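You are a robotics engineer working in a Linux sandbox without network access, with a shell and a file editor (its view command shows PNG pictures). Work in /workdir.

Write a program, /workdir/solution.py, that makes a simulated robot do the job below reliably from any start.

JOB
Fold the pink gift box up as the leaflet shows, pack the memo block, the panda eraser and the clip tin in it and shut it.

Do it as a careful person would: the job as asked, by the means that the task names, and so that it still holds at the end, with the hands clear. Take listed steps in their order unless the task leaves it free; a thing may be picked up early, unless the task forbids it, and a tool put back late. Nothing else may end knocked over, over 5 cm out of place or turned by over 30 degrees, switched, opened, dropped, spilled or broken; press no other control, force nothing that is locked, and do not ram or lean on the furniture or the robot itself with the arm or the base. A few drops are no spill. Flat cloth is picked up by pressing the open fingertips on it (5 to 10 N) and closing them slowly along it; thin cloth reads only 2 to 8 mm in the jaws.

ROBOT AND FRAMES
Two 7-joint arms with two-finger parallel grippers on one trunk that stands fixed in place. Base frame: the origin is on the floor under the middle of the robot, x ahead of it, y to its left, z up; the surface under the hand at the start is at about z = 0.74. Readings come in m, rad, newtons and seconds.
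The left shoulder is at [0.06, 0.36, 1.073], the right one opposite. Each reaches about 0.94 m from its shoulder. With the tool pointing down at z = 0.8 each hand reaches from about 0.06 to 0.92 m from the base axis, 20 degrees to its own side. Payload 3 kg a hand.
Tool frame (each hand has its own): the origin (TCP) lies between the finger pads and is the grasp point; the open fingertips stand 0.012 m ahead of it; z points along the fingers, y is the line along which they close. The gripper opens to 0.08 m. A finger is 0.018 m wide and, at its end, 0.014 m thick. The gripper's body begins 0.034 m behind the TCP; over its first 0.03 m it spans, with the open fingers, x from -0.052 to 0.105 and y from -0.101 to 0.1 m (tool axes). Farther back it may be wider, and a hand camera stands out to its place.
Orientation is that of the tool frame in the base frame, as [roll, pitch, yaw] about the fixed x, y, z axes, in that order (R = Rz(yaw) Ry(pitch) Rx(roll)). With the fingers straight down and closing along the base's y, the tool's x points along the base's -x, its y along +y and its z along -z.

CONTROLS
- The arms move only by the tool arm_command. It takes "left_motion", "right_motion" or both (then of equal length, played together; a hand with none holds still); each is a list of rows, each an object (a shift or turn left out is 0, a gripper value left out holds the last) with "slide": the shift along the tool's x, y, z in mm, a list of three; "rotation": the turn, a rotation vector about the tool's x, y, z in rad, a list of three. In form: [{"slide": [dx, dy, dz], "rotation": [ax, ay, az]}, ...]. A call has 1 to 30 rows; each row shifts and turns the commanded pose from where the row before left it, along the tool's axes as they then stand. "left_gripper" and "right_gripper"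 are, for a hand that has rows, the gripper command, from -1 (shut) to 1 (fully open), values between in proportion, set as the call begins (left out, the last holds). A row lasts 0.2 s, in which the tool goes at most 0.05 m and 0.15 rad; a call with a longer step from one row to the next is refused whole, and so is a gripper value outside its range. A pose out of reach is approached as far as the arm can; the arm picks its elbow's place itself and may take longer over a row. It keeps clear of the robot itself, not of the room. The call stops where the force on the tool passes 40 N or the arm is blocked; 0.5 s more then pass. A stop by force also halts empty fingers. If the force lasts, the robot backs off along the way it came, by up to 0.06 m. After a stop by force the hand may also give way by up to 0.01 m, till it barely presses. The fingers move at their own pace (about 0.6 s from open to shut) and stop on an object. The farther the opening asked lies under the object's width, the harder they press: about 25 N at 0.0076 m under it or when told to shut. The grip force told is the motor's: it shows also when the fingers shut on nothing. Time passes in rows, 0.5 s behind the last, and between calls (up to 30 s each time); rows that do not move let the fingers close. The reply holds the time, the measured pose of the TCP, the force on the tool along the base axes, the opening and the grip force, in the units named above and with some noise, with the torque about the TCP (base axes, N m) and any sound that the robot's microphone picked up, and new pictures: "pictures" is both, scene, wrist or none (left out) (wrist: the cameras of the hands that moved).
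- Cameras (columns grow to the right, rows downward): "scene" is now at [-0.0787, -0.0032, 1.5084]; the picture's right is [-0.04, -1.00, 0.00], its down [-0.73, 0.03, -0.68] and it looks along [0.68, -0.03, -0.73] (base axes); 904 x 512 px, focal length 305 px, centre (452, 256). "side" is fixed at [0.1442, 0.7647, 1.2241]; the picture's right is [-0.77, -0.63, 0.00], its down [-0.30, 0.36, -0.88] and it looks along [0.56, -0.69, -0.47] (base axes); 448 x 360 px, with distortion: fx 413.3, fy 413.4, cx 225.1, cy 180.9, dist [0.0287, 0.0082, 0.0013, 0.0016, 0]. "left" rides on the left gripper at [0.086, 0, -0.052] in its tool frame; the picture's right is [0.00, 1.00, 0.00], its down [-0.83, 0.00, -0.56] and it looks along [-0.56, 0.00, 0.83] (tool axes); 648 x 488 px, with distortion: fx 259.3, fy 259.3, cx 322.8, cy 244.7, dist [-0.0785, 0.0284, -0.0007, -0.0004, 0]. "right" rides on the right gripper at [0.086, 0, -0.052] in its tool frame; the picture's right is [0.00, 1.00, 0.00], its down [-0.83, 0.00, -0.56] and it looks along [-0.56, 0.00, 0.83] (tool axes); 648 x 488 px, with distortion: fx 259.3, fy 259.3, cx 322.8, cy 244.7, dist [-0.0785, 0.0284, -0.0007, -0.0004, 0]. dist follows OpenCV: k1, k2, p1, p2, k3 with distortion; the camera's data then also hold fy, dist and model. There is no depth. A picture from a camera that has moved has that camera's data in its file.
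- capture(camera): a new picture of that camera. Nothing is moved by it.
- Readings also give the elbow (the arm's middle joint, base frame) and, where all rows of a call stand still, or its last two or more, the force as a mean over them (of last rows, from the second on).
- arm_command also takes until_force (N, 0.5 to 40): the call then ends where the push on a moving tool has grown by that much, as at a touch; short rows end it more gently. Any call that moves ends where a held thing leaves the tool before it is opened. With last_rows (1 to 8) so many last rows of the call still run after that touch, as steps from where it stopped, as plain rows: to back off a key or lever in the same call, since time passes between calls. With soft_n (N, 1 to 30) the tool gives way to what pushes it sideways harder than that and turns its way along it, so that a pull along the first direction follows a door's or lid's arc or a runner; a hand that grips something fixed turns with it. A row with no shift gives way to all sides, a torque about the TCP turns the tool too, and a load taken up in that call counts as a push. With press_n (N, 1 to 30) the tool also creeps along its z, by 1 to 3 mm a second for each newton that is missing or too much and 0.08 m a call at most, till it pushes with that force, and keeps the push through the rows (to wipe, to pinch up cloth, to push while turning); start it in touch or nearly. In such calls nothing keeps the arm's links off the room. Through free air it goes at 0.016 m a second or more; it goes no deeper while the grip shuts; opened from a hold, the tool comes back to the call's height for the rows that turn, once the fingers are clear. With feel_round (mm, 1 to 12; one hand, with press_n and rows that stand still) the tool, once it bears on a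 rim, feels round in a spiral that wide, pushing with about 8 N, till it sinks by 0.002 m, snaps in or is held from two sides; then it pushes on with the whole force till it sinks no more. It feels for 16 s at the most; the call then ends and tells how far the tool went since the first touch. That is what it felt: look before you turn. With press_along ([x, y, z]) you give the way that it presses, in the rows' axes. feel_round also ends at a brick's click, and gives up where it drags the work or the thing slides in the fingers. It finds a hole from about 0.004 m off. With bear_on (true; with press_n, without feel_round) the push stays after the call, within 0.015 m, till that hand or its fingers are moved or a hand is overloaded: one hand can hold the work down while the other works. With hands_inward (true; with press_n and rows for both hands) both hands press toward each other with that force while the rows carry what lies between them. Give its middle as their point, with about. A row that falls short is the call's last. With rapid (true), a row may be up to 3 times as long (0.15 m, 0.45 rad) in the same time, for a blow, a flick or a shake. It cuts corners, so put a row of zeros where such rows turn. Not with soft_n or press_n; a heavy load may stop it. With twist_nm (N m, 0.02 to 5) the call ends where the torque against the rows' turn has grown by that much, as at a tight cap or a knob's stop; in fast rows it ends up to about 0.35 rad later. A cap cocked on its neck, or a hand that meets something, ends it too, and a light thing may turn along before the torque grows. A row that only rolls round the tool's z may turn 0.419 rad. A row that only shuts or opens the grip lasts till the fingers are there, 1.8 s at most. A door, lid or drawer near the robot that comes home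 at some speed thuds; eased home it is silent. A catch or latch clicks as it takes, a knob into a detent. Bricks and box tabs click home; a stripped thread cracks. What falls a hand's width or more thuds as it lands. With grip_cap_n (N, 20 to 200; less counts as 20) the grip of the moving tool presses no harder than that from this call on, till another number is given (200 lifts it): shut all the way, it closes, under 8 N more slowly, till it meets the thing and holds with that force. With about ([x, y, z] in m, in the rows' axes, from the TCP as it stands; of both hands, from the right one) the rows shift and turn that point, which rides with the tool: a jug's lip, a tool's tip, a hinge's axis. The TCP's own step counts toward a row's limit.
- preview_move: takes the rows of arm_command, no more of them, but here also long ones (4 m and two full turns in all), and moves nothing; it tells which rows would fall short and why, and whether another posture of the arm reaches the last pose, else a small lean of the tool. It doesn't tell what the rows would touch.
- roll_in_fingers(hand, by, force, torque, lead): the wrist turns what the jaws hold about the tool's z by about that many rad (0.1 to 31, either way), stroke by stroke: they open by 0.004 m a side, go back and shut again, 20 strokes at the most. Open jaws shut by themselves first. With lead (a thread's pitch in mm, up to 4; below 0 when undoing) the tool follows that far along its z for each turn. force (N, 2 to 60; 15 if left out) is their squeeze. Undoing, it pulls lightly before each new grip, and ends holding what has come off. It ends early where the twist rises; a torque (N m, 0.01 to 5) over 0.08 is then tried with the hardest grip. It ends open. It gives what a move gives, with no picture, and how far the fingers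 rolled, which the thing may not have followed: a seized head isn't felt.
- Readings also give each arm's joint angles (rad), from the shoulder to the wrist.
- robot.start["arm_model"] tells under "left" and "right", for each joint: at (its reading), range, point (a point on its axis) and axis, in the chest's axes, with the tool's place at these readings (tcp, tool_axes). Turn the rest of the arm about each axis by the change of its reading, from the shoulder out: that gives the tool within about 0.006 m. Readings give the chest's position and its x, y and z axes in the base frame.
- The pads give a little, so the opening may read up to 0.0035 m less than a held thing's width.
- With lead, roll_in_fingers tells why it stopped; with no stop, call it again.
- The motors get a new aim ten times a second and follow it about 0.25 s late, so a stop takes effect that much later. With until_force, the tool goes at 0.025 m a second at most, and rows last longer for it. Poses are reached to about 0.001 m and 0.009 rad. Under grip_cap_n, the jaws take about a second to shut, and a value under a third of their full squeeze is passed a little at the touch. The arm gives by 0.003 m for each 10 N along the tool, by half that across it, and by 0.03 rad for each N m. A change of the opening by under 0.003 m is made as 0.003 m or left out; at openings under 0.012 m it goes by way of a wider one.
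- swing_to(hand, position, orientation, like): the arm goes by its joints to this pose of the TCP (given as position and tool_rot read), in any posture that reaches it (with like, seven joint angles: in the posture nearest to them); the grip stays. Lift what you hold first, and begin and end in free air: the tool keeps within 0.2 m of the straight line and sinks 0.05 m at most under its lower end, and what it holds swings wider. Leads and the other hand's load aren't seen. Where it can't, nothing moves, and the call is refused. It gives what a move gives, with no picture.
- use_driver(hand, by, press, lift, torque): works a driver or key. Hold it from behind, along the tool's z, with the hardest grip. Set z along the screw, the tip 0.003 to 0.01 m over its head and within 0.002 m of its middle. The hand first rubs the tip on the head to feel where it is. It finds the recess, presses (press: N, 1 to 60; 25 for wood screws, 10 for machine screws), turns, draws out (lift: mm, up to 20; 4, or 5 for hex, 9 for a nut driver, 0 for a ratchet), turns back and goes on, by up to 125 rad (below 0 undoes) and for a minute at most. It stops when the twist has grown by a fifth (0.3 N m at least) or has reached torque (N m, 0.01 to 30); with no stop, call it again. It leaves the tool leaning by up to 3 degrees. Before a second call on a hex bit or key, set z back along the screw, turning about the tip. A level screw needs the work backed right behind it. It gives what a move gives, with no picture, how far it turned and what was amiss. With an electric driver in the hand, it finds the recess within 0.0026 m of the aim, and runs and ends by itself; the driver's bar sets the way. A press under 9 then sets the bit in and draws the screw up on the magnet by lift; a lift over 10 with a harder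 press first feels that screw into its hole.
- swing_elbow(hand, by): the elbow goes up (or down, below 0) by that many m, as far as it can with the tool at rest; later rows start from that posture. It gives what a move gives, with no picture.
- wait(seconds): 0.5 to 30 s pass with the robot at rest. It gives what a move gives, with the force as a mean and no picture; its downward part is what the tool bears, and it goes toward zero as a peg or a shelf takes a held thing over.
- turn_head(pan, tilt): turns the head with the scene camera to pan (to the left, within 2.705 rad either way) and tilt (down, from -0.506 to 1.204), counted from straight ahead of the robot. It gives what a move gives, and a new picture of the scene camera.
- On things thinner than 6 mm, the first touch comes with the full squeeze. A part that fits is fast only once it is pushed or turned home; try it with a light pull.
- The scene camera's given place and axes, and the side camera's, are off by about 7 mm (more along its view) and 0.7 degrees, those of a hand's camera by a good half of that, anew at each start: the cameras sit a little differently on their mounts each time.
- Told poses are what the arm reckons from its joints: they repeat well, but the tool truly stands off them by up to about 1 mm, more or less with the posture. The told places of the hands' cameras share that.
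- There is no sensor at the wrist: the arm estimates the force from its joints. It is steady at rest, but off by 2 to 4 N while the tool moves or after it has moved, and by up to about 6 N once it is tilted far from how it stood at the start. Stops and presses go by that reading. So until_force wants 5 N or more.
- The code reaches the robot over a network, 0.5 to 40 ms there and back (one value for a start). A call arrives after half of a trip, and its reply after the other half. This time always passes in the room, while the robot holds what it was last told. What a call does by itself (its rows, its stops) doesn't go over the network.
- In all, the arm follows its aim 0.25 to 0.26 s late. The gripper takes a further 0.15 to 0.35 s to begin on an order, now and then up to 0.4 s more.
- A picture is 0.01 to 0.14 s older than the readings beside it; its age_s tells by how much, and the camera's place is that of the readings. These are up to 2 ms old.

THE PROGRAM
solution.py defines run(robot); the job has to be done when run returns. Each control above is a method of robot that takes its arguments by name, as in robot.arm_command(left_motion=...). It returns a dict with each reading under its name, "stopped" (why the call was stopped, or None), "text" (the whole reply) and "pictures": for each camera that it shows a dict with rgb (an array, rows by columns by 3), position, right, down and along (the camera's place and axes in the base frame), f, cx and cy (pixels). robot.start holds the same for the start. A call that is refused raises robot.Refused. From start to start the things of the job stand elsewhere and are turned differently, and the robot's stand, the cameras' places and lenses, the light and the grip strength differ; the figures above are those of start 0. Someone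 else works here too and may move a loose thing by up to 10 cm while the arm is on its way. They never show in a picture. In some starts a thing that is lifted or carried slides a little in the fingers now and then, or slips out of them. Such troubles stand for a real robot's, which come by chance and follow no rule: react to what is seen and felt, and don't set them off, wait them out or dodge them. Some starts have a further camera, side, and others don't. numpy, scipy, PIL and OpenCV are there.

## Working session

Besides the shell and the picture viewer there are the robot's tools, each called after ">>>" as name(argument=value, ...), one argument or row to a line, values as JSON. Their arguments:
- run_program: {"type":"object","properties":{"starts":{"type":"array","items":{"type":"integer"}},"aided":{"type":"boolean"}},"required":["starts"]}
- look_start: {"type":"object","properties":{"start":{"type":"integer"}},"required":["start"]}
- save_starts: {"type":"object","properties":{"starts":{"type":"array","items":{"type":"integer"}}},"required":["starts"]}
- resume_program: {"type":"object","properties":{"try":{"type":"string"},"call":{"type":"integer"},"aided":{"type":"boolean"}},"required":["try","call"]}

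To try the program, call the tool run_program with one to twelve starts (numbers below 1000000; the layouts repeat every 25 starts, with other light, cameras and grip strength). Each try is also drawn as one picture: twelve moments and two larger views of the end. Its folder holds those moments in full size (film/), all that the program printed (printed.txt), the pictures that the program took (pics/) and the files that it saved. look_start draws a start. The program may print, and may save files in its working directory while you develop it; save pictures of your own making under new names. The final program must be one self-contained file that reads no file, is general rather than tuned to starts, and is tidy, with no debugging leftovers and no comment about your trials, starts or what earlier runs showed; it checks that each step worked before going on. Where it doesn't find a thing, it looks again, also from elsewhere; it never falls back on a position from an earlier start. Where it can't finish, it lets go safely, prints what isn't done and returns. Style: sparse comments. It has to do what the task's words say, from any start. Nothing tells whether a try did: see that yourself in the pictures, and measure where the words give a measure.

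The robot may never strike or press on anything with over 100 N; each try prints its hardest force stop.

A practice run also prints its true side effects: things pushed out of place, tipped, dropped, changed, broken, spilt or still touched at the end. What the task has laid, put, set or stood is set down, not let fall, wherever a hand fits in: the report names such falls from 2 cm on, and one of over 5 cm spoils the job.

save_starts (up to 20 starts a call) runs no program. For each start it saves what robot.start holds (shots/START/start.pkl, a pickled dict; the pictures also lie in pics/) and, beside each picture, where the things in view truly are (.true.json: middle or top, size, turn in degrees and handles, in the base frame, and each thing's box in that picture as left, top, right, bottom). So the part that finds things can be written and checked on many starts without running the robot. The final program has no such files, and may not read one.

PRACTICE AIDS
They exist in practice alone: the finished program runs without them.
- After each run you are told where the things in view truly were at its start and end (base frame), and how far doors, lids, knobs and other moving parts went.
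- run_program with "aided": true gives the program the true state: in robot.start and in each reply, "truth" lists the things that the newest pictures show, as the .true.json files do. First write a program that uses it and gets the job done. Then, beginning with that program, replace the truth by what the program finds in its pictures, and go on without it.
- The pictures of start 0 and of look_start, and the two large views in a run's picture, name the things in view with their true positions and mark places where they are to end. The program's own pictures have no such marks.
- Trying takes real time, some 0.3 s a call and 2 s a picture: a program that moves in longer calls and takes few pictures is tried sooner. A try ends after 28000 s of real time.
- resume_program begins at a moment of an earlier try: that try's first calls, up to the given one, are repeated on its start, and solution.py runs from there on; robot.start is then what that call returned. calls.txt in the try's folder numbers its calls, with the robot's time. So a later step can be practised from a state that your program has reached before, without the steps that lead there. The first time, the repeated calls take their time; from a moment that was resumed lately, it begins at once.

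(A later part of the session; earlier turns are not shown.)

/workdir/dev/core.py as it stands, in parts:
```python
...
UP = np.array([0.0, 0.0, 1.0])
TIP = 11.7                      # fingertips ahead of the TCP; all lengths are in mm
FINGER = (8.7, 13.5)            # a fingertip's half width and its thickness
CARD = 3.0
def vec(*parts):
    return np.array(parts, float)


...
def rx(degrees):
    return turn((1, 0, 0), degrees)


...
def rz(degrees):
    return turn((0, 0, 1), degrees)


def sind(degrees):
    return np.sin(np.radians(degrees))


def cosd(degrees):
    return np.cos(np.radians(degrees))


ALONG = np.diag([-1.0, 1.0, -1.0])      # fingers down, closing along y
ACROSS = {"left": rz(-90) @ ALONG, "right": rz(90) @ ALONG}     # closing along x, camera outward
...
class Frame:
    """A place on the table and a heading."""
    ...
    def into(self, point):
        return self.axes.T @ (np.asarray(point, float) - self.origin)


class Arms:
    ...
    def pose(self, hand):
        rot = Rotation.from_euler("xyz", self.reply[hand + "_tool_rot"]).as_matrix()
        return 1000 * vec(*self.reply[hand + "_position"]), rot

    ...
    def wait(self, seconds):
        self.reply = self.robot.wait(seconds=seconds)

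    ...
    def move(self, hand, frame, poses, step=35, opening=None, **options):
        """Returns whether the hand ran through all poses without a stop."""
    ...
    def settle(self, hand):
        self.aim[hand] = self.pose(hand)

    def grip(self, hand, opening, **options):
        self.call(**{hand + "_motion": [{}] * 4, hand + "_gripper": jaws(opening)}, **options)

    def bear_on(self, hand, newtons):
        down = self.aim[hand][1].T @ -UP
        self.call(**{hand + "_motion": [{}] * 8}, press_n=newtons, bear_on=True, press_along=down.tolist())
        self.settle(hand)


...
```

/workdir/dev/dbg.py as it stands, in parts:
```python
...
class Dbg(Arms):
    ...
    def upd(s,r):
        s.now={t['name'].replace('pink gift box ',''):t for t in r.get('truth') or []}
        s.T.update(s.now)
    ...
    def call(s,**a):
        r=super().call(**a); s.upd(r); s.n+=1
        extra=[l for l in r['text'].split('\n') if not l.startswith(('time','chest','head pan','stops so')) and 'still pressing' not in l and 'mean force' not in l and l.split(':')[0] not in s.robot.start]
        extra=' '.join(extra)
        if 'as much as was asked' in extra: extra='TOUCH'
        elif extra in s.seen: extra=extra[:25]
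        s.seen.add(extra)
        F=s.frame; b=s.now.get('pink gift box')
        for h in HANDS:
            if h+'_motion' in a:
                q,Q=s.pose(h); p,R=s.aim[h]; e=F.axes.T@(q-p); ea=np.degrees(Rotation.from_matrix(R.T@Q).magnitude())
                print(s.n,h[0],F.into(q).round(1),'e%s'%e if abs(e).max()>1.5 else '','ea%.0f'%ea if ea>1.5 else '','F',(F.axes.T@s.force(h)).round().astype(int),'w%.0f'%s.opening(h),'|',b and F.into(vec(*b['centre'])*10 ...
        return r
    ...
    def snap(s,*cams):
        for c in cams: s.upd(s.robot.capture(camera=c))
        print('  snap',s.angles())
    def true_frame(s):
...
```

```bash
cd /workdir && sed -i "s/and 'still pressing' not in l/and 'joints allow' not in l and 'still pressing' not in l/" dev/dbg.py && cat > dev/fold.py <<'E'


SIDE, END, WALL = 91.5, 81.6, 49.0      # the base's half sizes and the walls' height
EAR, ROLL, FRONT = 78.2, 6.8, 102.0     # the ears' creases; the wall top; front wall to inner wall's edge
U, V = vec(1, 0, 0), vec(0, 1, 0)


class Folder:
    def __init__(self, arms):
        self.arms = arms
        self.box = None

    def go(self, hand, *poses, **options):
        return self.arms.move(hand, self.box, poses, **options)

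    def where(self, hand):
        return self.box.into(self.arms.pose(hand)[0])

    def aimed(self, hand):
        point, rot = self.arms.aim[hand]
        return self.box.into(point), self.box.axes.T @ rot

    def above(self, hand, height):
        point, axes = self.aimed(hand)
        return vec(point[0], point[1], max(height, point[2])), axes

    def visit(self, hand, point, axes, height=110, **options):
        """Goes up, over and down to a pose."""
        self.go(hand, self.above(hand, height), (vec(point[0], point[1], height), axes), (point, axes), **options)

    def hold(self, hand, u, v, axes, newtons=26, opening=80):
        self.visit(hand, vec(u, v, TIP + CARD + 9), axes, opening=opening)
        self.go(hand, (vec(u, v, TIP - 3), axes), step=4, until_force=6)
        self.arms.bear_on(hand, newtons)

    def pusher(self, hinge, out, axes):
        """The pose for a fingertip whose leading lower edge is so far out from a crease and so high."""
        half = abs(axes[:, 0] @ out) * FINGER[0] + abs(axes[:, 1] @ out) * FINGER[1]
        return lambda reach, height: (hinge + out * (reach + half) + UP * (height + TIP), axes)

    def pry(self, hand, hinge, out, length, axes, angle=50, preload=5):
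        """Lifts a flat panel by its edge, far enough that it stays off the table."""
        tip = self.pusher(hinge, out, axes)
        self.visit(hand, *tip(length + 7, 7), opening=0)
        self.go(hand, tip(length + 7, -6), step=3, until_force=6)
        low = self.where(hand)[2] - TIP
        self.arms.settle(hand)
        self.go(hand, tip(length + 7, low + 0.5))
        self.go(hand, tip(length - 12, low + 0.5), step=2, until_force=6)
        edge = (self.where(hand) - tip(0, 0)[0]) @ out
        print('edge at %.1f low %.1f' % (edge, low))
        shift = edge - length - preload
        self.go(hand, tip(edge + 2, low + 0.5), tip(edge + 2, low - 1), tip(edge - preload, low - 1), step=4)
        for part in np.array_split(np.linspace(0, angle, 13)[1:], 3):
            self.go(hand, *[tip(length * cosd(a) + shift, low + length * sind(a)) for a in part], step=0.09 * length)
        self.arms.wait(1)
        self.go(hand, tip(length + 8, 0.55 * length), step=8)

    def bend(self, hand, hinge, out, length, axes, angle, dwell):
        tip = self.pusher(hinge, out, axes)
        below = 9

        def on(a):
            if a <= 90:
                return tip(length * cosd(a) + 1.5 * sind(a) - 3, 1.5 - 1.5 * cosd(a) + length * sind(a) - below)
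            radius = length - below
            return tip(radius * cosd(a) + 1.5 * sind(a) - 3, 1.5 - 1.5 * cosd(a) + radius * sind(a))

        self.visit(hand, *tip(length + 6, on(18)[0][2] - TIP), opening=0)
        for part in np.array_split(np.linspace(18, angle, 18), 2):
            self.go(hand, *[on(a) for a in part], step=7)
        self.arms.wait(dwell)
        self.go(hand, on((angle + 95) / 2), on(95), tip(22, length - below), step=15)

    def tuck_ear(self, hand, side, end, axes):
        """Ploughs an ear round with one finger while the other backs the side wall."""
        def at(inward, along, opening):
            return vec(side * (SIDE - inward + opening / 2), end * (EAR + along + FINGER[0]), 30 + TIP), axes

        wide = 34
        self.visit(hand, *at(-32, 36, wide), opening=wide)
        self.go(hand, at(-14, 36, wide), at(4, 32, wide), at(16, 20, wide), step=7)
        self.go(hand, at(22, 4, wide), at(22, -20, wide), step=7)
        self.go(hand, at(18, -38, 20), step=4, opening=20)
        self.arms.wait(5)
        self.go(hand, at(22, -20, wide), at(22, 12, wide), step=10, opening=wide)

    def roll_front(self):
        hand, axes, wide = "right", ALONG, 40

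        def at(v, z, opening=wide):
            return vec(0, v - FINGER[1] - opening / 2, z + TIP), axes

        self.visit(hand, *at(-END - FRONT - 5, 20), opening=wide)
        self.go(hand, at(-END - FRONT + 30, 20), step=3, until_force=5)
        edge = -END - (self.where(hand)[1] + FINGER[1] + wide / 2)
        print('edge', edge)
        start = 20
        for part in np.array_split(np.linspace(start, 92, 15), 3):
            self.go(hand, *[at(-END - 100 * cosd(a) + (100 * cosd(start) - edge) * (92 - a) / 72 + 2,
                               20 + 100 * (sind(a) - sind(start))) for a in part], step=9)

        def on(a, s):
            return (-END + ROLL * sind(a / 2) + s * sind(a) - 1.5 * cosd(a),
                    WALL + 1.5 + ROLL * cosd(a / 2) + s * cosd(a) + 1.5 * sind(a))

        self.go(hand, at(*on(20, 31)), at(*on(35, 33)), at(*on(50, 36)), step=6)
        self.go(hand, at(*on(65, 39)), at(*on(80, 42)), at(*on(92, 43)), step=6)
        self.arms.snap('left')
        self.go(hand, at(-35, 48), at(-36, 38), at(-38, 28), step=5)
        self.go(hand, at(-48, 22, 26), step=3, opening=26)
        self.arms.snap('left')
        self.go(hand, (vec(0, -EAR, 20 + TIP), axes), step=2, opening=0)
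        self.arms.wait(1)
        self.arms.snap('left')
        self.arms.grip(hand, 40)
        self.go(hand, self.above(hand, 110))
E
cat > dev/p.py <<'E'

EDGE={(591,111): 438, (642,247): 502, (497,73): 350, (714,175): 534}
def run(robot):
    a=Dbg(robot); a.upd(robot.start); f=Folder(a)
    f.box=a.true_frame()
    edge=min(EDGE.items(),key=lambda k:np.linalg.norm(f.box.origin[:2]-k[0]))[1]
    t=a.T['blue present tray']; left=t['centre'][1]*1000+135*abs(sind(t['yaw']))+60*abs(cosd(t['yaw']))
    L=ACROSS['left']; R=ACROSS['right']
    goal=Frame(np.clip(560,edge+62,edge+150),max(180,left+222),740,0); print('goal',goal.origin)
    for i,(dz,step) in enumerate(((7,4),(9,6),(7,4))):
        f.visit('left',vec(0,50,24),L,opening=80)
        f.go('left',(vec(0,50,5),L),step=4,until_force=6)
        z=f.where('left')[2]-dz
        f.go('left',(vec(0,50,z),L))
        yaw=f.box.yaw; o=f.box.origin; n=int(max(np.linalg.norm(goal.origin-o),abs(yaw)*1.5)/step)+1
        f.box=goal; a.frame=goal
        f.go('left',*[(goal.into(o)*(1-s)+rz(yaw*(1-s))@vec(0,50,z),rz(yaw*(1-s))@L) for s in np.linspace(0,1,n+1)[1:]])
        f.go('left',(vec(0,50,60),L))
        f.box=a.true_frame()
        if np.linalg.norm(goal.origin-f.box.origin)<10 and abs(f.box.yaw)<4: break
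    f.go('left',(vec(100,100,120),L))
    f.hold('right',10,-66,rx(18)@R)
    for s in (1,-1):
        f.pry('left',vec(s*SIDE,55,0),s*U,WALL,L)
    f.hold('right',10,-160,R)
    f.box=a.true_frame()
    for s in (-1,1):
        f.bend('left',vec(s*SIDE,0,0),s*U,WALL,L,136,7)
    f.box=a.true_frame()
    for s in (1,-1):
        f.tuck_ear('left',s,1,L)
    f.hold('left',10,170,L)
    f.box=a.true_frame()
    for s in (1,-1):
        f.tuck_ear('right',s,-1,rx(12)@R)
    f.visit('right',vec(0,-210,110),ALONG)
    f.hold('left',0,45,rx(-12)@ALONG,opening=0)
    f.box=a.true_frame()
    f.pry('right',vec(0,-END,0),-V,FRONT,ALONG,52)
    f.hold('left',10,190,L)
    f.box=a.true_frame()
    f.roll_front()
    f.go('left',f.above('left',110))
    a.snap('right','side')
E
cat dev/core.py dev/dbg.py dev/fold.py dev/p.py > solution.py
```

```text
(no output)
```

>>> run_program(
  starts=[23,11],
  aided=true,
)

```text
start 23: the program ran to its end; ended at 241 s after 115 calls; force stops 4, the hardest at 43 N; side effects: none; picture: runs/021_start23/film.png
truly, at the start (base frame, m): pink gift box middle [0.714, 0.175, 0.741], turned 25.0 degrees; memo block middle [0.73, -0.17, 0.753], turned -26.0 degrees; pink gift box inside top [0.713, 0.176, 0.743], turned 25.0 degrees; panda eraser middle [0.769, -0.1, 0.752], turned -35.0 degrees; clip tin middle [0.687, -0.246, 0.753], turned -29.0 degrees; pink gift box left back ear middle [0.564, 0.221, 0.741], turned to 0.0 degrees (shut 90.0, open 0.0); pink gift box left lid wing middle [0.528, 0.32, 0.741], turned to 0.0 degrees (shut 90.0, open 0.0); pink gift box left side middle [0.609, 0.125, 0.741], turned to 0.0 degrees (shut 90.0, open 0.0); pink gift box back wall middle [0.669, 0.271, 0.741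], turned to -0.0 degrees (shut 90.0, open 0.0); pink gift box lid middle [0.625, 0.362, 0.741], turned to -0.0 degrees (shut 90.0, open 0.0); pink gift box left front ear middle [0.655, 0.028, 0.741], turned to -0.0 degrees (shut 90.0, open 0.0); pink gift box lid flap middle [0.584, 0.45, 0.741], turned to 0.0 degrees (shut 90.0, open 0.0); blue present tray middle [0.726, -0.177, 0.746], turned -119.0 degrees; pink gift box front wall middle [0.759, 0.079, 0.741], turned to -0.0 degrees (shut 90.0, open 0.0); pink gift box right back ear middle [0.774, 0.32, 0.741], turned to 0.0 degrees (shut 90.0, open 0.0); pink gift box right lid wing middle [0.72, 0.41, 0.741], turned to 0.0 degrees (shut 90.0, open 0.0)
truly, at the end (base frame, m): pink gift box middle [0.612, 0.204, 0.742], turned 1.0 degrees; memo block middle [0.73, -0.17, 0.753], turned -26.0 degrees; pink gift box inside top [0.612, 0.206, 0.743], turned 1.0 degrees; panda eraser middle [0.769, -0.1, 0.752], turned -35.0 degrees; clip tin middle [0.687, -0.246, 0.753], turned -29.0 degrees; pink gift box inner wall middle [0.614, 0.106, 0.812], turned to 1.4 degrees (shut 90.0, open 0.0); pink gift box wall top middle [0.614, 0.097, 0.786], turned to 51.7 degrees (shut 90.0, open 0.0); pink gift box front wall middle [0.614, 0.109, 0.762], turned to 57.0 degrees (shut 90.0, open 0.0); pink gift box left front ear middle [0.546, 0.127, 0.771], turned to 93.4 degrees (shut 90.0, open 0.0); pink gift box right front ear middle [0.68, 0.127, 0.771], turned to 90.8 degrees (shut 90.0, open 0.0); pink gift box lid middle [0.609, 0.411, 0.741], turned to 0.0 degrees (shut 90.0, open 0.0); pink gift box back wall middle [0.611, 0.31, 0.742], turned to -0.0 degrees (shut 90.0, open 0.0); pink gift box right back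 ear middle [0.68, 0.283, 0.77], turned to 90.7 degrees (shut 90.0, open 0.0); pink gift box left side middle [0.516, 0.203, 0.766], turned to 79.3 degrees (shut 90.0, open 0.0); pink gift box right side middle [0.708, 0.205, 0.766], turned to 80.1 degrees (shut 90.0, open 0.0); pink gift box right lid wing middle [0.715, 0.416, 0.742], turned to 0.4 degrees (shut 90.0, open 0.0)
truly, parts that move: pink gift box left back ear turns from 90 (shut) to 0 (open) degrees: 0 at the start, -0.2 to 158.3 on the way, 93 at the end; pink gift box left lid wing turns from 90 (shut) to 0 (open) degrees: 0 at the start, 0 to 0 on the way, -0 at the end; pink gift box left side turns from 90 (shut) to 0 (open) degrees: 0 at the start, -1.4 to 134.5 on the way, 79.3 at the end; pink gift box back wall turns from 90 (shut) to 0 (open) degrees: -0 at the start, -4.4 to 0.7 on the way, -0 at the end; pink gift box lid turns from 90 (shut) to 0 (open) degrees: -0 at the start, -0.2 to 3.4 on the way, 0 at the end; pink gift box left front ear turns from 90 (shut) to 0 (open) degrees: -0 at the start, -0.4 to 158.7 on the way, 93.4 at the end; pink gift box lid flap turns from 90 (shut) to 0 (open) degrees: 0 at the start, 0 to 0.2 on the way, 0.2 at the end; pink gift box front wall turns from 90 (shut) to 0 (open) degrees: -0 at the start, -0.5 to 104.1 on the way, 57 at the end
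 [ 10.6 191.   15.5] e[ 0.6  1.  -8.2]  F [1 2 8] w79 | [2 1 2] 0  fw=17 rbe=91 lbe=93 rfe=91 
86 l [ 10.8 191.2  15.7] e[0.8 1.2 7. ]  F [0 1 1] w80 | [2 1 2] 0  fw=17 rbe=91 lbe=93 rfe=91 TOUCH
87 l [ 10.6 190.9  15.2]   F [-6  4 25] w80 | [2 0 2] 0  fw=17 rbe=91 lbe=93 rfe=91 
frame [608.9 197.4] 0.8 5 t=211
88 r [   1.2 -222.6   32.6]   F [0 0 1] w40 | [0 0 2] 0  fw=17 rbe=91 lbe=93 rfe=91 
89 r [   0.4 -213.6   31.8] e[  0.4 -26.5   0.1]  F [-1 -2  2] w39 | [0 0 2] 0  fw=17 rbe=91 lbe=93 rfe=91 TOUCH
edge 98.49390709910523
90 r [   0.7 -194.7   65. ] e[ 0.7 -2.4  2.5]  F [ 1 -7  4] w38 | [0 0 2] 0  iw=6 wt=6 fw=33 rbe=91 rfe=91 lbe=93 
91 r [   0.7 -154.9   90.6] e[0.7 0.  1.5]  F [ 1 -2  3] w39 | [0 0 2] 0  iw=10 wt=12 fw=57 rfe=91 lfe=93 rbe=91 
92 r [   0.2 -109.8   97.9]   F [ 0 -1  3] w40 | [0 0 2] 0  iw=6 wt=7 fw=90 rfe=91 lfe=93 rbe=91 
93 r [  0.3 -85.8  93.2]   F [ 0 -4  2] w39 | [0 0 3] 0 1 iw=12 wt=15 fw=101 bw=1 lfe=135 rfe=147 rbe=91 
94 r [  0.6 -67.3  70.6] e[ 0.6 -0.1  3.7]  F [ 0 -4 10] w39 | [0 0 1] 0  wt=53 iw=11 fw=104 lfe=146 rfe=149 rs=70 
  snap wt=53 iw=11 fw=104 lfe=146 rfe=149 rs=70
95 r [  2.1 -64.4  70.3] e[ 2.1  7.1 30.6] ea3 F [ 1 -1  8] w40 | [2 5 1] 0  wt=54 iw=10 fw=103 rfe=143 lfe=143 rbe=91 stopped in row 8 (right hand): the force on the tool passed its limit at 41 N (the readings are from after the stop); the commanded pose is now the measured one
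96 r [  3.  -60.5  68. ] e[ 3.  14.  34.3] ea3 F [-1 -2  8] w25 | [3 6 1] 0  wt=65 iw=9 fw=98 rfe=139 lfe=139 rbe=91 stopped in row 11 (right hand): the force on the tool passed its limit at 43 N (the readings are from after the stop); the commanded pose is now the measured one
  snap wt=65 iw=9 fw=98 rfe=139 lfe=139 rbe=91
97 r [  3.8 -63.1  65.3] e[ 3.8 15.1 33.6] ea2 F [-1  1  6] w0 | [3 5 1] 0  iw=6 wt=92 fw=79 rfe=110 lfe=113 rbe=91 stopped in row 18 (right hand): the force on the tool passed its limit at 41 N (the readings are from after the stop); the commanded pose is now the measured one
  wait iw=6 wt=92 fw=78 rfe=110 lfe=112 rbe=91
  snap iw=6 wt=92 fw=78 rfe=110 lfe=112 rbe=91
98 r [  3.8 -63.8  66.5]   F [-1 -2  3] w39 | [3 7 1] 0  wt=79 iw=6 fw=91 rfe=112 lfe=114 rbe=91 
99 r [  3.7 -64.3 107.9] e[-0.1 -1.2 -2.1]  F [ 1 -1  0] w40 | [3 7 1] 0  iw=1 wt=52 fw=57 rfe=91 lfe=93 rbe=91 
100 l [ 10.4 188.3 109.2] e[ 2.1 -1.8 -0.8]  F [1 1 0] w80 | [3 7 2] 0  iw=1 wt=52 fw=57 lfe=93 rfe=91 rbe=91 ls=79 rs=80 
  snap iw=1 wt=52 fw=57 lfe=93 rfe=91 rbe=91 ls=79 rs=80

start 11: the program ran to its end; ended at 232 s after 115 calls; force stops 2, the hardest at 40 N; side effects: none; picture: runs/021_start11/film.png
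truly, at the start (base frame, m): pink gift box middle [0.497, 0.073, 0.741], turned -23.0 degrees; memo block middle [0.553, -0.297, 0.753], turned 63.0 degrees; pink gift box inside top [0.498, 0.075, 0.743], turned -23.0 degrees; panda eraser middle [0.484, -0.257, 0.752], turned 54.0 degrees; clip tin middle [0.629, -0.341, 0.753], turned 60.0 degrees; pink gift box front wall middle [0.456, -0.025, 0.741], turned to -0.0 degrees (shut 90.0, open 0.0); pink gift box wall top middle [0.445, -0.051, 0.741], turned to -0.0 degrees (shut 90.0, open 0.0); pink gift box left side middle [0.39, 0.118, 0.741], turned to 0.0 degrees (shut 90.0, open 0.0); pink gift box right side middle [0.604, 0.028, 0.741], turned to 0.0 degrees (shut 90.0, open 0.0); pink gift box inner wall middle [0.434, -0.076, 0.741], turned to 0.0 degrees (shut 90.0, open 0.0); pink gift box back wall middle [0.539, 0.171, 0.741], turned to -0.0 degrees (shut 90.0, open 0.0); pink gift box left front ear middle [0.349, 0.019, 0.741], turned to -0.0 degrees (shut 90.0, open 0.0); pink gift box right front ear middle [0.562, -0.071, 0.741], turned to -0.0 degrees (shut 90.0, open 0.0); pink gift box left back ear middle [0.432, 0.216, 0.741], turned to 0.0 degrees (shut 90.0, open 0.0); pink gift box right back ear middle [0.645, 0.125, 0.741], turned to 0.0 degrees (shut 90.0, open 0.0); blue present tray middle [0.56, -0.301, 0.746], turned -30.0 degrees
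truly, at the end (base frame, m): pink gift box middle [0.509, 0.195, 0.742], turned -8.0 degrees; memo block middle [0.553, -0.297, 0.753], turned 63.0 degrees; pink gift box inside top [0.509, 0.196, 0.743], turned -8.0 degrees; panda eraser middle [0.484, -0.257, 0.752], turned 54.0 degrees; clip tin middle [0.629, -0.341, 0.753], turned 60.0 degrees; pink gift box right front ear middle [0.565, 0.108, 0.771], turned to 91.2 degrees (shut 90.0, open 0.0); pink gift box left front ear middle [0.428, 0.128, 0.773], turned to 92.0 degrees (shut 90.0, open 0.0); pink gift box lid middle [0.538, 0.4, 0.741], turned to 0.1 degrees (shut 90.0, open 0.0); pink gift box front wall middle [0.494, 0.089, 0.741], turned to 0.0 degrees (shut 90.0, open 0.0); pink gift box back wall middle [0.524, 0.3, 0.742], turned to -0.1 degrees (shut 90.0, open 0.0); pink gift box wall top middle [0.49, 0.062, 0.742], turned to 0.8 degrees (shut 90.0, open 0.0); pink gift box right back ear middle [0.588, 0.262, 0.771], turned to 91.1 degrees (shut 90.0, open 0.0); pink gift box inner wall middle [0.486, 0.035, 0.742], turned to 1.0 degrees (shut 90.0, open 0.0); pink gift box left back ear middle [0.448, 0.282, 0.773], turned to 91.2 degrees (shut 90.0, open 0.0); pink gift box right lid wing middle [0.643, 0.388, 0.742], turned to 0.3 degrees (shut 90.0, open 0.0); pink gift box right side middle [0.604, 0.181, 0.766], turned to 78.8 degrees (shut 90.0, open 0.0)
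truly, parts that move: pink gift box front wall turns from 90 (shut) to 0 (open) degrees: -0 at the start, -0.3 to 1 on the way, 0 at the end; pink gift box wall top turns from 90 (shut) to 0 (open) degrees: -0 at the start, -0.5 to 0.9 on the way, 0.8 at the end; pink gift box left side turns from 90 (shut) to 0 (open) degrees: 0 at the start, 0 to 128.8 on the way, 74 at the end; pink gift box right side turns from 90 (shut) to 0 (open) degrees: 0 at the start, 0 to 137.1 on the way, 78.8 at the end; pink gift box inner wall turns from 90 (shut) to 0 (open) degrees: 0 at the start, 0 to 1.1 on the way, 1 at the end; pink gift box back wall turns from 90 (shut) to 0 (open) degrees: -0 at the start, -1.3 to 0.2 on the way, -0.1 at the end; pink gift box left front ear turns from 90 (shut) to 0 (open) degrees: -0 at the start, -0 to 157.9 on the way, 92 at the end; pink gift box right front ear turns from 90 (shut) to 0 (open) degrees: -0 at the start, -3.7 to 156.3 on the way, 91.2 at the end
 rfe=91 lfe=92 
edge at 90.6 low 0.9
80 r [  -0.1 -180.9   12.5]   F [ 0 -1  3] w0 | [ 0 17  1] -0  rbe=91 lbe=91 rs=79 ls=74 rfe=91 lfe=92 
81 r [   0.6 -175.9   43. ]   F [-2  2 -2] w0 | [ 1 18  1] -0  iw=1 wt=1 rbe=91 lbe=91 rs=79 ls=74 rfe=91 lfe=92 
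82 r [   0.2 -162.6   70.8]   F [-1  0 -2] w0 | [ 1 18  1] -0  iw=1 wt=1 rbe=91 lbe=91 rs=79 ls=74 rfe=91 lfe=92 
83 r [   0.3 -141.8   93.4]   F [ 0  0 -1] w0 | [ 1 18  1] -0  rbe=91 lbe=91 iw=1 wt=1 rs=79 ls=74 rfe=91 lfe=92 
  wait rbe=91 lbe=91 iw=1 wt=1 rs=79 ls=74 rfe=91 lfe=92
84 r [   0.3 -205.6   68.2]   F [ 0  2 -1] w0 | [ 1 18  1] -0  rbe=91 lbe=91 iw=1 rs=79 ls=74 wt=1 rfe=91 lfe=92 
85 l [ 10.7 190.4  25.8] e[0.7 0.4 2.1]  F [0 1 0] w80 | [ 0 18  1] -0  iw=1 wt=1 rbe=91 lbe=91 rfe=91 
86 l [ 10.4 190.4  15.1] e[0.4 0.4 6.4]  F [1 1 0] w80 | [ 0 18  2] -0  iw=1 wt=1 rbe=91 lbe=91 rfe=91 TOUCH
87 l [ 10.5 190.4  14.7]   F [-8  0 27] w80 | [ 1 18  2] -0  iw=1 wt=1 rbe=91 lbe=91 rfe=91 
frame [508.6 195. ] -8.2 6 t=208
88 r [  -0.6 -222.8   32.7]   F [ 0  1 -2] w40 | [0 0 2] 0  iw=1 wt=1 rbe=91 lbe=91 rfe=91 
89 r [  -0.1 -187.9   32.2]   F [ 0  1 -2] w40 | [0 0 2] 0  iw=1 wt=1 rbe=91 lbe=91 rfe=91 lfe=92 
edge 72.75336700042243
90 r [   0.2 -175.2   62.7]   F [ 0  1 -1] w40 | [0 0 2] 0  iw=1 wt=1 rbe=91 rfe=91 lfe=92 lbe=91 
91 r [  -0.5 -146.9   89.1]   F [0 0 1] w40 | [0 0 2] 0  iw=1 wt=1 rbe=91 rfe=91 lfe=92 lbe=91 
92 r [  -0.4 -110.8   97.7]   F [0 1 0] w40 | [0 0 2] 0  wt=1 lfe=92 rfe=91 iw=1 rbe=91 lbe=91 
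93 r [ -0.2 -86.1  93. ]   F [0 1 0] w40 | [0 0 2] 0  rfe=91 lfe=92 wt=1 rbe=91 iw=1 lbe=91 
94 r [  0.2 -67.9  67.3]   F [ 0  1 -1] w40 | [0 0 2] 0  rfe=91 lfe=92 wt=1 rbe=91 iw=1 rs=79 
  snap rfe=91 lfe=92 wt=1 rbe=91 iw=1 rs=79
95 r [  0.4 -71.7  40.4]   F [0 2 0] w40 | [0 0 2] 0  rfe=91 lfe=92 wt=1 iw=1 rbe=91 rs=79 
96 r [  0.4 -75.2  34.5]   F [-1  1  0] w26 | [0 0 2] 0  wt=1 rfe=91 lfe=92 iw=1 rbe=91 rs=79 
  snap wt=1 rfe=91 lfe=92 iw=1 rbe=91 rs=79
97 r [  0.4 -79.3  32.1]   F [ 0  1 -1] w0 | [0 0 2] 0  wt=1 rfe=91 lfe=92 iw=1 rbe=91 rs=79 
  wait wt=1 rfe=91 lfe=92 iw=1 rbe=91 rs=79
  snap wt=1 rfe=91 lfe=92 iw=1 rbe=91 rs=79
98 r [ -0.1 -78.4  32.5]   F [ 0  1 -1] w40 | [0 0 2] 0  wt=1 rfe=91 lfe=92 iw=1 rbe=91 rs=79 
99 r [  0.9 -78.5 109.8]   F [ 0  0 -2] w40 | [0 0 2] 0  rfe=91 lfe=92 rbe=91 wt=1 lbe=91 
100 l [  8.8 172.8 100.1] e[-0.1  0.7 -9.9]  F [-3  1  1] w80 | [0 0 2] 0  rfe=91 lfe=92 wt=1 rbe=91 iw=1 lbe=91 rs=79 
  snap rfe=91 lfe=92 wt=1 rbe=91 iw=1 lbe=91 rs=79
```

```bash
cd /workdir; ls -lt --time-style=full-iso runs | head -4; cat runs/021_start23/printed.txt | cut -c1-230 | sed 's/  */ /g'
```

```text
total 80
drwxr-xr-x 4 agent agent 4096 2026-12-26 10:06:41.997244573 +0000 021_start23
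drwxr-xr-x 4 agent agent 4096 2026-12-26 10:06:15.745245752 +0000 021_start11
drwxr-xr-x 4 agent agent 4096 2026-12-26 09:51:18.977286025 +0000 020_start23
frame [713.9 174.9] 25.3 6 t=0
goal [596. 192.2 740. ]
1 l [ 0.1 49.6 24.6] F [2 0 0] w80 | [0 0 1] -0 
2 l [ 0.4 50. 15.4] e[ 0.4 0. 10.4] F [1 0 0] w80 | [0 0 1] -0 TOUCH
3 l [ 0.9 49.2 15.2] e[ 0.9 -0.8 6.8] F [-2 2 13] w80 | [1 0 1] -0 
4 l [ 3.8 48.5 15.1] e[ 3.8 -1.5 6.7] F [ 7 -2 13] w79 | [28 3 1] 11 
5 l [-0.9 49.2 59.6] F [ 1 0 -1] w80 | [25 3 1] 11 
frame [621. 195.1] 10.6 7 t=13
6 l [-0.6 49.2 23.7] F [0 0 2] w80 | [0 0 1] 0 
7 l [-0.4 49.7 15.6] e[-0.4 -0.3 10.6] F [1 1 1] w80 | [0 0 1] 0 TOUCH
8 l [ 0.9 49. 15.2] e[ 0.9 -1. 8.6] F [-4 1 21] w80 | [2 0 1] 0 
9 l [ 4.5 48.6 15.4] e[ 4.5 -1.4 8.8] F [ 7 -1 17] w79 | [11 2 1] 4 
10 l [-0.2 49.6 59.6] F [ 1 1 -1] w80 | [8 2 1] 4 
frame [604.3 194. ] 4.2 7 t=20
11 l [-0.1 49.8 23.2] F [ 0 0 -1] w80 | [0 0 1] -0 
12 l [ 0.9 49.8 15.3] e[ 0.9 -0.2 10.3] F [ 0 1 -1] w80 | [1 0 1] -0 TOUCH
13 l [ 0.9 49.7 15.1] e[ 0.9 -0.3 6.8] F [ 0 3 14] w80 | [1 0 1] -0 
14 l [ 2. 49.2 15.4] e[ 2. -0.8 7.1] F [ 6 0 14] w79 | [3 0 1] 1 
15 l [-1.3 49.6 60.2] F [2 0 0] w80 | [2 1 1] 1 
frame [598.3 192.6] 1.5 7 t=25
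16 l [ 99.3 100. 120.2] F [ 0 1 -1] w80 | [0 0 1] -1 
17 r [ 10.4 -65.3 24.6] F [2 1 0] w80 | [0 0 1] -1 
18 r [ 10. -65.6 17.4] e[-0. 0.4 8.7] F [2 1 1] w80 | [1 0 1] -1 TOUCH
19 r [ 11.2 -64.9 17. ] F [-6 -4 27] w80 | [2 0 1] -1 
20 l [159.4 54.4 19.3] e[-1.6 -0.6 0.6] F [0 1 0] w0 | [2 1 1] -1 
21 l [159.8 54.2 12.4] e[-1.2 -0.8 6.7] F [0 0 1] w0 | [2 1 1] -1 TOUCH
22 l [160.5 55.1 13. ] F [1 0 0] w0 | [2 1 1] -1 
23 l [155.1 55.8 12.9] e[13.1 0.8 0. ] F [1 2 0] w0 | [1 1 1] 0 rs=1 TOUCH
edge at 50.1 low 0.7
24 l [153.1 55.7 12.6] e[3. 0.7 1.2] F [11 1 0] w0 | [1 1 1] 0 rs=1 
25 l [150.1 56.1 25.9] e[ 2. 1.1 -0.6] F [ 9 3 -4] w0 | [0 1 2] 1 1 fw=1 rs=16 bw=-1 
26 l [144.1 56. 39.1] e[ 2.1 1. -0.2] F [ 7 2 -1] w0 | [0 1 2] 1 fw=1 rs=34 
27 l [134. 55.9 50.7] F [6 2 0] w0 | [0 1 2] 0 fw=1 rs=53 
 wait fw=1 rs=53
28 l [161.5 54.8 38.5] F [ 0 2 -1] w0 | [1 2 1] 0 fw=1 rs=25 
29 l [-161.9 54.1 19.9] F [0 0 1] w0 | [1 2 1] 0 fw=1 rs=25 
30 l [-161. 54. 7.4] e[-0. -1. 1.7] F [1 1 1] w0 | [1 2 1] 0 fw=1 rs=25 
31 l [-161.3 55.1 7.2] F [2 0 0] w0 | [1 2 1] 0 fw=1 rs=25 
32 l [-152. 55.1 7.1] e[-10. 0.1 -0.8] F [ 1 -1 1] w0 | [3 2 1] -1 fw=1 ls=-1 rs=25 TOUCH
edge at 47.0 low -4.3
33 l [-149.2 55.5 5.9] e[-2.2 0.5 -0.5] F [-5 3 1] w0 | [4 2 1] -1 fw=1 ls=-1 rs=25 
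34 l [-147.2 55.7 19.6] e[-2.2 0.7 -1.9] F [-4 -1 -4] w0 | [4 1 3] -1 1 fw=1 ls=12 rs=25 bw=-1 
35 l [-141.8 55.5 32.5] e[-2.8 0.5 -1.8] F [-5 3 -2] w0 | [5 1 3] -1 1 fw=2 ls=28 rs=25 bw=-1 
36 l [-131.3 56. 44.2] e[-1.9 1. -0.7] F [-4 3 -2] w0 | [5 1 1] -1 fw=1 ls=49 rs=25 
 wait fw=1 ls=49 rs=25
37 l [-161.5 55.5 38.2] F [ 2 2 -1] w0 | [5 1 1] -1 fw=1 ls=23 rs=25 
38 r [ 9.5 -160.8 15.4] e[-0.5 -0.8 -8.3] F [0 0 3] w80 | [5 1 2] -1 iw=1 ls=23 rs=25 stopped in row 9 (right hand): the force on the tool passed its limit at 40 N (the readings are from after the stop); the commanded pose i
39 r [ 9.5 -160.6 15.4] e[-0.5 -0.6 6.7] F [1 0 1] w80 | [5 1 2] -1 ls=23 rs=25 TOUCH
40 r [ 10.4 -160.1 14.9] F [-7 -6 28] w80 | [6 2 2] -1 ls=23 rs=25 
frame [604.1 195.4] 0.9 7 t=72
41 l [-159.6 0.8 17.8] F [0 1 0] w0 | [0 0 2] 0 ls=23 rs=25 
42 l [-118. 0.5 50.5] F [-3 1 -1] w0 | [3 1 6] -1 2 iw=1 ls=71 wt=1 bw=-1 rs=25 
43 l [-75.5 0.9 41.4] F [-4 2 0] w0 | [4 1 2] -1 ls=134 rs=25 
 wait ls=134 rs=25
44 l [-126.7 0.8 51.6] F [1 0 0] w0 | [4 1 2] -1 ls=79 rs=25 
45 l [161.3 0.7 17.7] F [2 0 1] w0 | [4 1 2] -1 rs=25 ls=79 
46 l [118. 0.8 50.3] F [ 4 -2 -1] w0 | [1 2 7] 0 2 iw=2 rs=76 wt=1 bw=-1 ls=79 
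47 l [77.2 1.5 42.3] e[2.9 1.5 0.2] F [9 1 1] w0 | [-1 2 2] 1 iw=1 rs=135 ls=79 
 wait iw=1 rs=136 rfe=-2 rbe=-2 ls=79
48 l [126.8 0.6 51.1] F [2 0 2] w0 | [-1 2 2] 1 rs=80 rfe=-1 rbe=-1 ls=79 
frame [603.2 197.4] 1.6 6 t=106
49 l [141. 123.3 41.2] F [1 0 0] w34 | [0 0 2] 0 rbe=-1 rfe=-1 rs=80 ls=79 
50 l [ 94. 109.8 42.3] e[1.5 2.9 0.6] F [4 6 2] w33 | [0 0 3] 0 1 rbe=50 fw=1 rfe=-1 bw=-4 rs=96 l=3 
51 l [87.3 67.7 40.8] F [1 2 0] w34 | [0 0 2] 0 rbe=130 rs=82 rfe=-1 
52 l [84. 49.7 40.5] F [ 3 2 -1] w20 | [0 0 2] 0 rbe=156 rs=88 rfe=-1 ls=79 
 wait rbe=156 rs=88 rfe=-1 ls=79
53 l [87.4 99.3 40.6] F [ 2 0 -1] w34 | [0 0 2] 0 iw=1 rbe=91 rs=77 rfe=-1 
54 l [-139.9 123.2 40.9] F [0 0 0] w34 | [0 0 2] -1 iw=1 rfe=-1 ls=79 rs=77 
55 l [-92.2 108. 41.8] F [-2 5 2] w34 | [2 0 2] -1 lbe=54 bw=-2 rfe=-1 ls=94 l=1 rbe=91 
56 l [-85.6 67.4 41. ] F [2 3 0] w35 | [2 0 2] -1 lbe=131 ls=82 rfe=-1 rbe=91 
57 l [-82.7 49.6 41.6] F [ 0 1 -2] w19 | [2 0 2] -1 lbe=158 ls=89 rfe=-1 rbe=91 
 wait lbe=158 ls=88 rfe=-1 rbe=91
58 l [-85.7 99.7 40.2] F [1 1 1] w34 | [2 0 2] -1 iw=1 lbe=93 ls=76 rfe=-1 rbe=91 
59 l [ 11.1 170.7 22.2] F [1 0 0] w80 | [2 0 2] -1 iw=1 rfe=-1 rbe=91 lbe=93 
60 l [ 10.6 170.4 15.5] e[0.6 0.4 6.8] F [1 1 0] w80 | [2 0 2] -1 iw=1 rfe=-1 rbe=91 lbe=93 TOUCH
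61 l [ 10.6 170.4 15.1] F [-8 1 25] w80 | [2 0 2] -1 iw=1 rfe=-1 rbe=91 lbe=93 
frame [604.8 196.6] 0.9 5 t=143
62 r [ 139.6 -123.9 27.7] e[ -0.9 -1. -14. ] F [2 1 2] w34 | [0 0 2] 0 rfe=5 rbe=91 lbe=93 rs=79 
63 r [ 91.9 -107.5 26.8] e[ -0.6 -0.6 -14.9] F [3 0 1] w34 | [0 0 2] 0 rfe=62 rs=91 rbe=91 lbe=93 
64 r [ 85.8 -67.5 26.5] e[ -0.7 -0.6 -15.2] F [0 0 2] w34 | [0 0 2] 0 rfe=132 rs=79 rbe=91 lbe=93 
65 r [ 83.3 -50. 26.4] e[ -0.2 -1.1 -15.3] F [ 1 -2 2] w20 | [0 0 2] 0 rfe=156 rs=90 rbe=91 lbe=93 
 wait rfe=156 rs=90 rbe=91 lbe=93
66 r [ 85.5 -99.6 27.7] e[ -1. -0.7 -14. ] F [1 0 0] w34 | [0 0 2] 0 rfe=91 rs=78 rbe=91 lbe=93 
67 r [-141.3 -124.4 27.4] e[ -0.8 -1.5 -14.3] F [-2 -1 2] w34 | [0 0 2] 0 lfe=3 rbe=91 lbe=93 ls=76 
68 r [ -93.1 -108.2 26.9] e[ -0.6 -1.3 -14.8] F [-2 0 2] w34 | [0 0 2] 0 lfe=59 ls=92 rbe=91 lbe=93 
69 r [-87. -68.2 27.1] e[ -0.5 -1.3 -14.6] F [-1 -2 0] w34 | [0 0 2] 0 lfe=134 ls=78 rbe=91 lbe=93 
70 r [-84.5 -49.9 27.7] e[ -1. -1. -14.] F [1 1 1] w19 | [0 0 2] 0 lfe=159 ls=88 rbe=91 lbe=93 
 wait lfe=159 ls=87 rbe=91 lbe=93
71 r [ -87.4 -100. 28.4] e[ -0.9 -1.1 -13.3] F [0 1 1] w34 | [0 0 2] 0 lfe=93 ls=76 rbe=91 lbe=93 
72 r [ -0.4 -211.1 96.6] e[ -0.4 -1.1 -13.4] F [-1 1 1] w34 | [0 0 2] 0 rbe=91 lbe=93 rfe=91 
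73 l [ 1.3 44.8 16.8] e[ 1.3 -0.2 -6.9] F [-3 0 11] w0 | [1 0 1] 0 lbe=93 rbe=91 rs=78 ls=76 lfe=93 rfe=91 
74 l [ 1.5 44.7 17.2] e[ 1.5 -0.3 8.5] F [0 1 4] w0 | [2 0 1] 0 rbe=91 lbe=93 rs=78 ls=76 lfe=93 rfe=91 TOUCH
75 l [ 1.9 44.9 15.4] e[ 0.4 0.2 -1.8] F [-6 1 26] w0 | [2 0 1] 0 rbe=91 lbe=93 rs=78 ls=76 lfe=93 rfe=91 
frame [606.9 196.6] 0.9 7 t=188
76 r [ -1.5 -205.5 12.3] e[-1.5 -1.4 -6.4] F [-10 -8 17] w0 | [0 0 1] 0 rbe=91 lbe=93 rs=78 ls=76 lfe=93 rfe=91 
77 r [ -0.8 -206. 12.6] e[-0.8 -1.9 6.9] F [-3 -3 4] w0 | [0 0 1] 0 rbe=91 lbe=93 rs=78 ls=76 lfe=93 rfe=91 TOUCH
78 r [ -0.4 -203.4 12.5] F [-1 -2 -1] w0 | [0 0 1] 0 rbe=91 lbe=93 rs=78 ls=76 lfe=93 rfe=91 
79 r [ -0.8 -197.4 12.4] e[ -0.8 -12.3 -0.7] F [-2 -2 1] w0 | [0 0 1] 0 rbe=91 lbe=93 rs=78 ls=76 rfe=91 lfe=93 TOUCH
edge at 102.3 low 0.9
80 r [ 1.3 -197. 12.4] e[ 1.3 -4.6 0.8] F [ -3 -10 4] w0 | [1 0 1] 0 rbe=91 lbe=93 rs=78 ls=76 rfe=91 lfe=93 
81 r [ 1.1 -190.9 42.3] e[ 1.1 -3.2 -0.7] F [ 2 -6 1] w0 | [1 0 1] 0 iw=8 wt=8 rbe=91 lbe=93 fw=10 rs=78 ls=76 rfe=91 lfe=93 
82 r [ 1.2 -176.9 70.3] e[ 1.2 -2.6 -0.3] F [ 3 -3 0] w0 | [1 0 1] 0 iw=11 wt=12 rbe=91 lbe=93 fw=24 rs=78 ls=76 rfe=91 lfe=93 
83 r [ 1.2 -155.1 93.4] e[ 1.2 -1.9 0.4] F [ 2 -3 1] w0 | [1 0 1] 0 iw=10 wt=11 rbe=91 lbe=93 fw=43 rs=78 ls=76 rfe=91 lfe=93 
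 wait iw=10 wt=11 rbe=91 lbe=93 fw=43 rs=78 ls=76 rfe=91 lfe=93
84 r [ 0.2 -205.2 68.3] F [-1 -1 3] w0 | [1 0 1] 0 rbe=91 lbe=93 rs=78 ls=76 fw=17 lfe=93 rfe=91 
85 l [ 10.6 191. 15.5] e[ 0.6 1. -8.2] F [1 2 8] w79 | [2 1 2] 0 fw=17 rbe=91 lbe=93 rfe=91 
86 l [ 10.8 191.2 15.7] e[0.8 1.2 7. ] F [0 1 1] w80 | [2 1 2] 0 fw=17 rbe=91 lbe=93 rfe=91 TOUCH
87 l [ 10.6 190.9 15.2] F [-6 4 25] w80 | [2 0 2] 0 fw=17 rbe=91 lbe=93 rfe=91 
frame [608.9 197.4] 0.8 5 t=211
88 r [ 1.2 -222.6 32.6] F [0 0 1] w40 | [0 0 2] 0 fw=17 rbe=91 lbe=93 rfe=91 
89 r [ 0.4 -213.6 31.8] e[ 0.4 -26.5 0.1] F [-1 -2 2] w39 | [0 0 2] 0 fw=17 rbe=91 lbe=93 rfe=91 TOUCH
edge 98.49390709910523
90 r [ 0.7 -194.7 65. ] e[ 0.7 -2.4 2.5] F [ 1 -7 4] w38 | [0 0 2] 0 iw=6 wt=6 fw=33 rbe=91 rfe=91 lbe=93 
91 r [ 0.7 -154.9 90.6] e[0.7 0. 1.5] F [ 1 -2 3] w39 | [0 0 2] 0 iw=10 wt=12 fw=57 rfe=91 lfe=93 rbe=91 
92 r [ 0.2 -109.8 97.9] F [ 0 -1 3] w40 | [0 0 2] 0 iw=6 wt=7 fw=90 rfe=91 lfe=93 rbe=91 
93 r [ 0.3 -85.8 93.2] F [ 0 -4 2] w39 | [0 0 3] 0 1 iw=12 wt=15 fw=101 bw=1 lfe=135 rfe=147 rbe=91 
94 r [ 0.6 -67.3 70.6] e[ 0.6 -0.1 3.7] F [ 0 -4 10] w39 | [0 0 1] 0 wt=53 iw=11 fw=104 lfe=146 rfe=149 rs=70 
 snap wt=53 iw=11 fw=104 lfe=146 rfe=149 rs=70
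95 r [ 2.1 -64.4 70.3] e[ 2.1 7.1 30.6] ea3 F [ 1 -1 8] w40 | [2 5 1] 0 wt=54 iw=10 fw=103 rfe=143 lfe=143 rbe=91 stopped in row 8 (right hand): the force on the tool passed its limit at 41 N (the readings are from after the 
96 r [ 3. -60.5 68. ] e[ 3. 14. 34.3] ea3 F [-1 -2 8] w25 | [3 6 1] 0 wt=65 iw=9 fw=98 rfe=139 lfe=139 rbe=91 stopped in row 11 (right hand): the force on the tool passed its limit at 43 N (the readings are from after the s
 snap wt=65 iw=9 fw=98 rfe=139 lfe=139 rbe=91
97 r [ 3.8 -63.1 65.3] e[ 3.8 15.1 33.6] ea2 F [-1 1 6] w0 | [3 5 1] 0 iw=6 wt=92 fw=79 rfe=110 lfe=113 rbe=91 stopped in row 18 (right hand): the force on the tool passed its limit at 41 N (the readings are from after the st
 wait iw=6 wt=92 fw=78 rfe=110 lfe=112 rbe=91
 snap iw=6 wt=92 fw=78 rfe=110 lfe=112 rbe=91
98 r [ 3.8 -63.8 66.5] F [-1 -2 3] w39 | [3 7 1] 0 wt=79 iw=6 fw=91 rfe=112 lfe=114 rbe=91 
99 r [ 3.7 -64.3 107.9] e[-0.1 -1.2 -2.1] F [ 1 -1 0] w40 | [3 7 1] 0 iw=1 wt=52 fw=57 rfe=91 lfe=93 rbe=91 
100 l [ 10.4 188.3 109.2] e[ 2.1 -1.8 -0.8] F [1 1 0] w80 | [3 7 2] 0 iw=1 wt=52 fw=57 lfe=93 rfe=91 rbe=91 ls=79 rs=80 
 snap iw=1 wt=52 fw=57 lfe=93 rfe=91 rbe=91 ls=79 rs=80
```

```bash
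cd /workdir && cat runs/021_start11/printed.txt | cut -c1-200 | sed 's/  */ /g' | sed -n '1,24p;84,96p'; grep -n "" runs/021_start23/calls.txt | sed -n '94,104p'
```

```text
frame [497.5 73. ] -22.9 6 t=0
goal [500. 180. 740.]
1 l [ 0. 49.9 23.6] F [ 0 -1 0] w80 | [0 0 1] -0 
2 l [ 0.2 49.9 15.3] e[ 0.2 -0.1 10.3] F [ 0 -1 0] w80 | [1 0 1] -0 TOUCH
3 l [ 0.7 49.9 15. ] e[ 0.7 -0.1 6.7] F [-3 -1 15] w80 | [1 0 1] -0 
4 l [ 2.1 47.6 15.4] e[ 2.1 -2.4 7.1] F [ 0 -5 15] w80 | [ -3 -15 1] -12 
5 l [-0.9 50.2 59.8] F [ 0 -1 -1] w80 | [ -4 -13 1] -12 
frame [496.3 166.6] -12.2 7 t=14
6 l [-0.2 49.7 23.6] F [ 0 -2 0] w80 | [0 0 1] 0 
7 l [-0.8 49.8 15.4] e[-0.8 -0.2 10.4] F [ 2 -1 0] w80 | [ 0 -1 1] 0 TOUCH
8 l [-0.2 49.7 14.7] e[-0.2 -0.3 8.3] F [-6 -1 24] w80 | [1 0 1] 0 
9 l [ 4.4 47.6 15. ] e[ 4.4 -2.4 8.6] F [ 5 -6 19] w79 | [-2 -8 1] -9 
10 l [-0.2 50.2 59.6] F [0 0 0] w80 | [-2 -8 1] -9 
frame [497.6 172.3] -9.0 7 t=20
11 l [ 0.7 50. 24.1] F [ 0 -2 1] w80 | [0 0 1] 0 
12 l [ 0.6 50.2 15.5] e[ 0.6 0.2 10.5] F [ 1 -2 2] w80 | [0 0 1] 0 TOUCH
13 l [ 0.7 50.3 15.2] e[0.7 0.3 6.7] F [-3 -1 19] w80 | [0 0 1] 0 
14 l [ 2.8 48.6 15. ] e[ 2.8 -1.4 6.5] F [ 4 -3 15] w79 | [-3 -6 1] -8 
15 l [-1.2 50.3 59.7] F [ 1 -1 0] w80 | [-4 -6 1] -8 
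frame [496. 173.8] -7.5 7 t=26
16 l [ 99.8 99.4 120.3] F [ 0 -1 0] w80 | [0 0 1] -0 
17 r [ 9.1 -65.6 23. ] F [-1 1 -1] w80 | [0 0 1] -0 
18 r [ 9.5 -66.3 17.6] e[-0.5 -0.3 8.9] F [0 0 0] w80 | [1 0 1] -0 TOUCH
19 r [ 9.9 -65.6 17.2] F [-7 -6 26] w80 | [1 1 1] 1 
67 r [-141.4 -123.5 30.2] e[ -0.9 -0.6 -11.5] F [0 0 0] w34 | [0 0 2] -0 lfe=3 rbe=91 lbe=92 ls=76 
68 r [ -93.3 -108.1 30.1] e[ -0.8 -1.2 -11.6] F [-2 1 -2] w34 | [0 0 2] -0 lfe=60 ls=91 rbe=91 lbe=92 
69 r [-86.9 -67.8 30. ] e[ -0.4 -0.9 -11.7] F [-1 0 -1] w34 | [0 0 1] -0 lfe=132 ls=74 rbe=91 lbe=92 
70 r [-84.5 -49.9 29.9] e[ -1. -1. -11.8] F [-2 0 -2] w20 | [0 0 1] -0 lfe=158 ls=87 rbe=91 lbe=91 
 wait lfe=158 ls=87 rbe=91 lbe=91
71 r [ -87.3 -100.2 30.1] e[ -0.8 -1.3 -11.6] F [ 0 0 -1] w34 | [1 0 2] -0 lfe=92 ls=74 rbe=91 lbe=91 
72 r [ -1.1 -211.3 99.2] e[ -1.1 -1.3 -10.8] F [-1 0 -1] w34 | [1 0 2] -0 rbe=91 lbe=91 lfe=92 
73 l [ 0.9 46.2 17. ] e[ 0.9 1.2 -6.7] F [-1 -2 8] w0 | [1 0 1] -0 rbe=91 lbe=91 rs=79 ls=74 rfe=91 lfe=92 
74 l [ 1. 46.2 17.3] e[1. 1.2 8.6] F [ 0 -1 4] w0 | [1 0 1] -0 rbe=91 lbe=91 rs=79 ls=74 rfe=91 lfe=92 TOUCH
75 l [ 1.2 46.1 15.1] e[ 0.2 -0.1 -2.2] F [-5 -3 26] w0 | [1 0 1] -0 rbe=91 lbe=91 rs=79 ls=74 rfe=91 lfe=92 
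frame [505.1 177. ] -8.0 7 t=185
76 r [ -1.9 -205.2 12.6] e[-1.9 -1.1 -6.1] F [ 0 3 -1] w8 | [1 0 1] -0 rbe=91 lbe=91 rs=79 ls=74 rfe=91 lfe=92 stopped in row 5 (right hand): the force on the tool passed its limit at 40 N (the 
77 r [ -1.7 -205.2 12.6] e[-1.7 -1.1 6.9] F [ 0 2 -1] w0 | [1 0 1] -0 rbe=91 lbe=91 rs=79 ls=74 rfe=91 lfe=92 TOUCH
94:94 207.8 s arm_command
95:95 208.7 s arm_command
96:96 210.9 s arm_command
97:97 212.6 s arm_command
98:98 214.3 s arm_command
99:99 216.6 s arm_command
100:100 219.2 s arm_command
101:101 221.7 s arm_command
102:102 223.2 s arm_command
103:103 225.0 s arm_command
104:104 225.0 s capture
```

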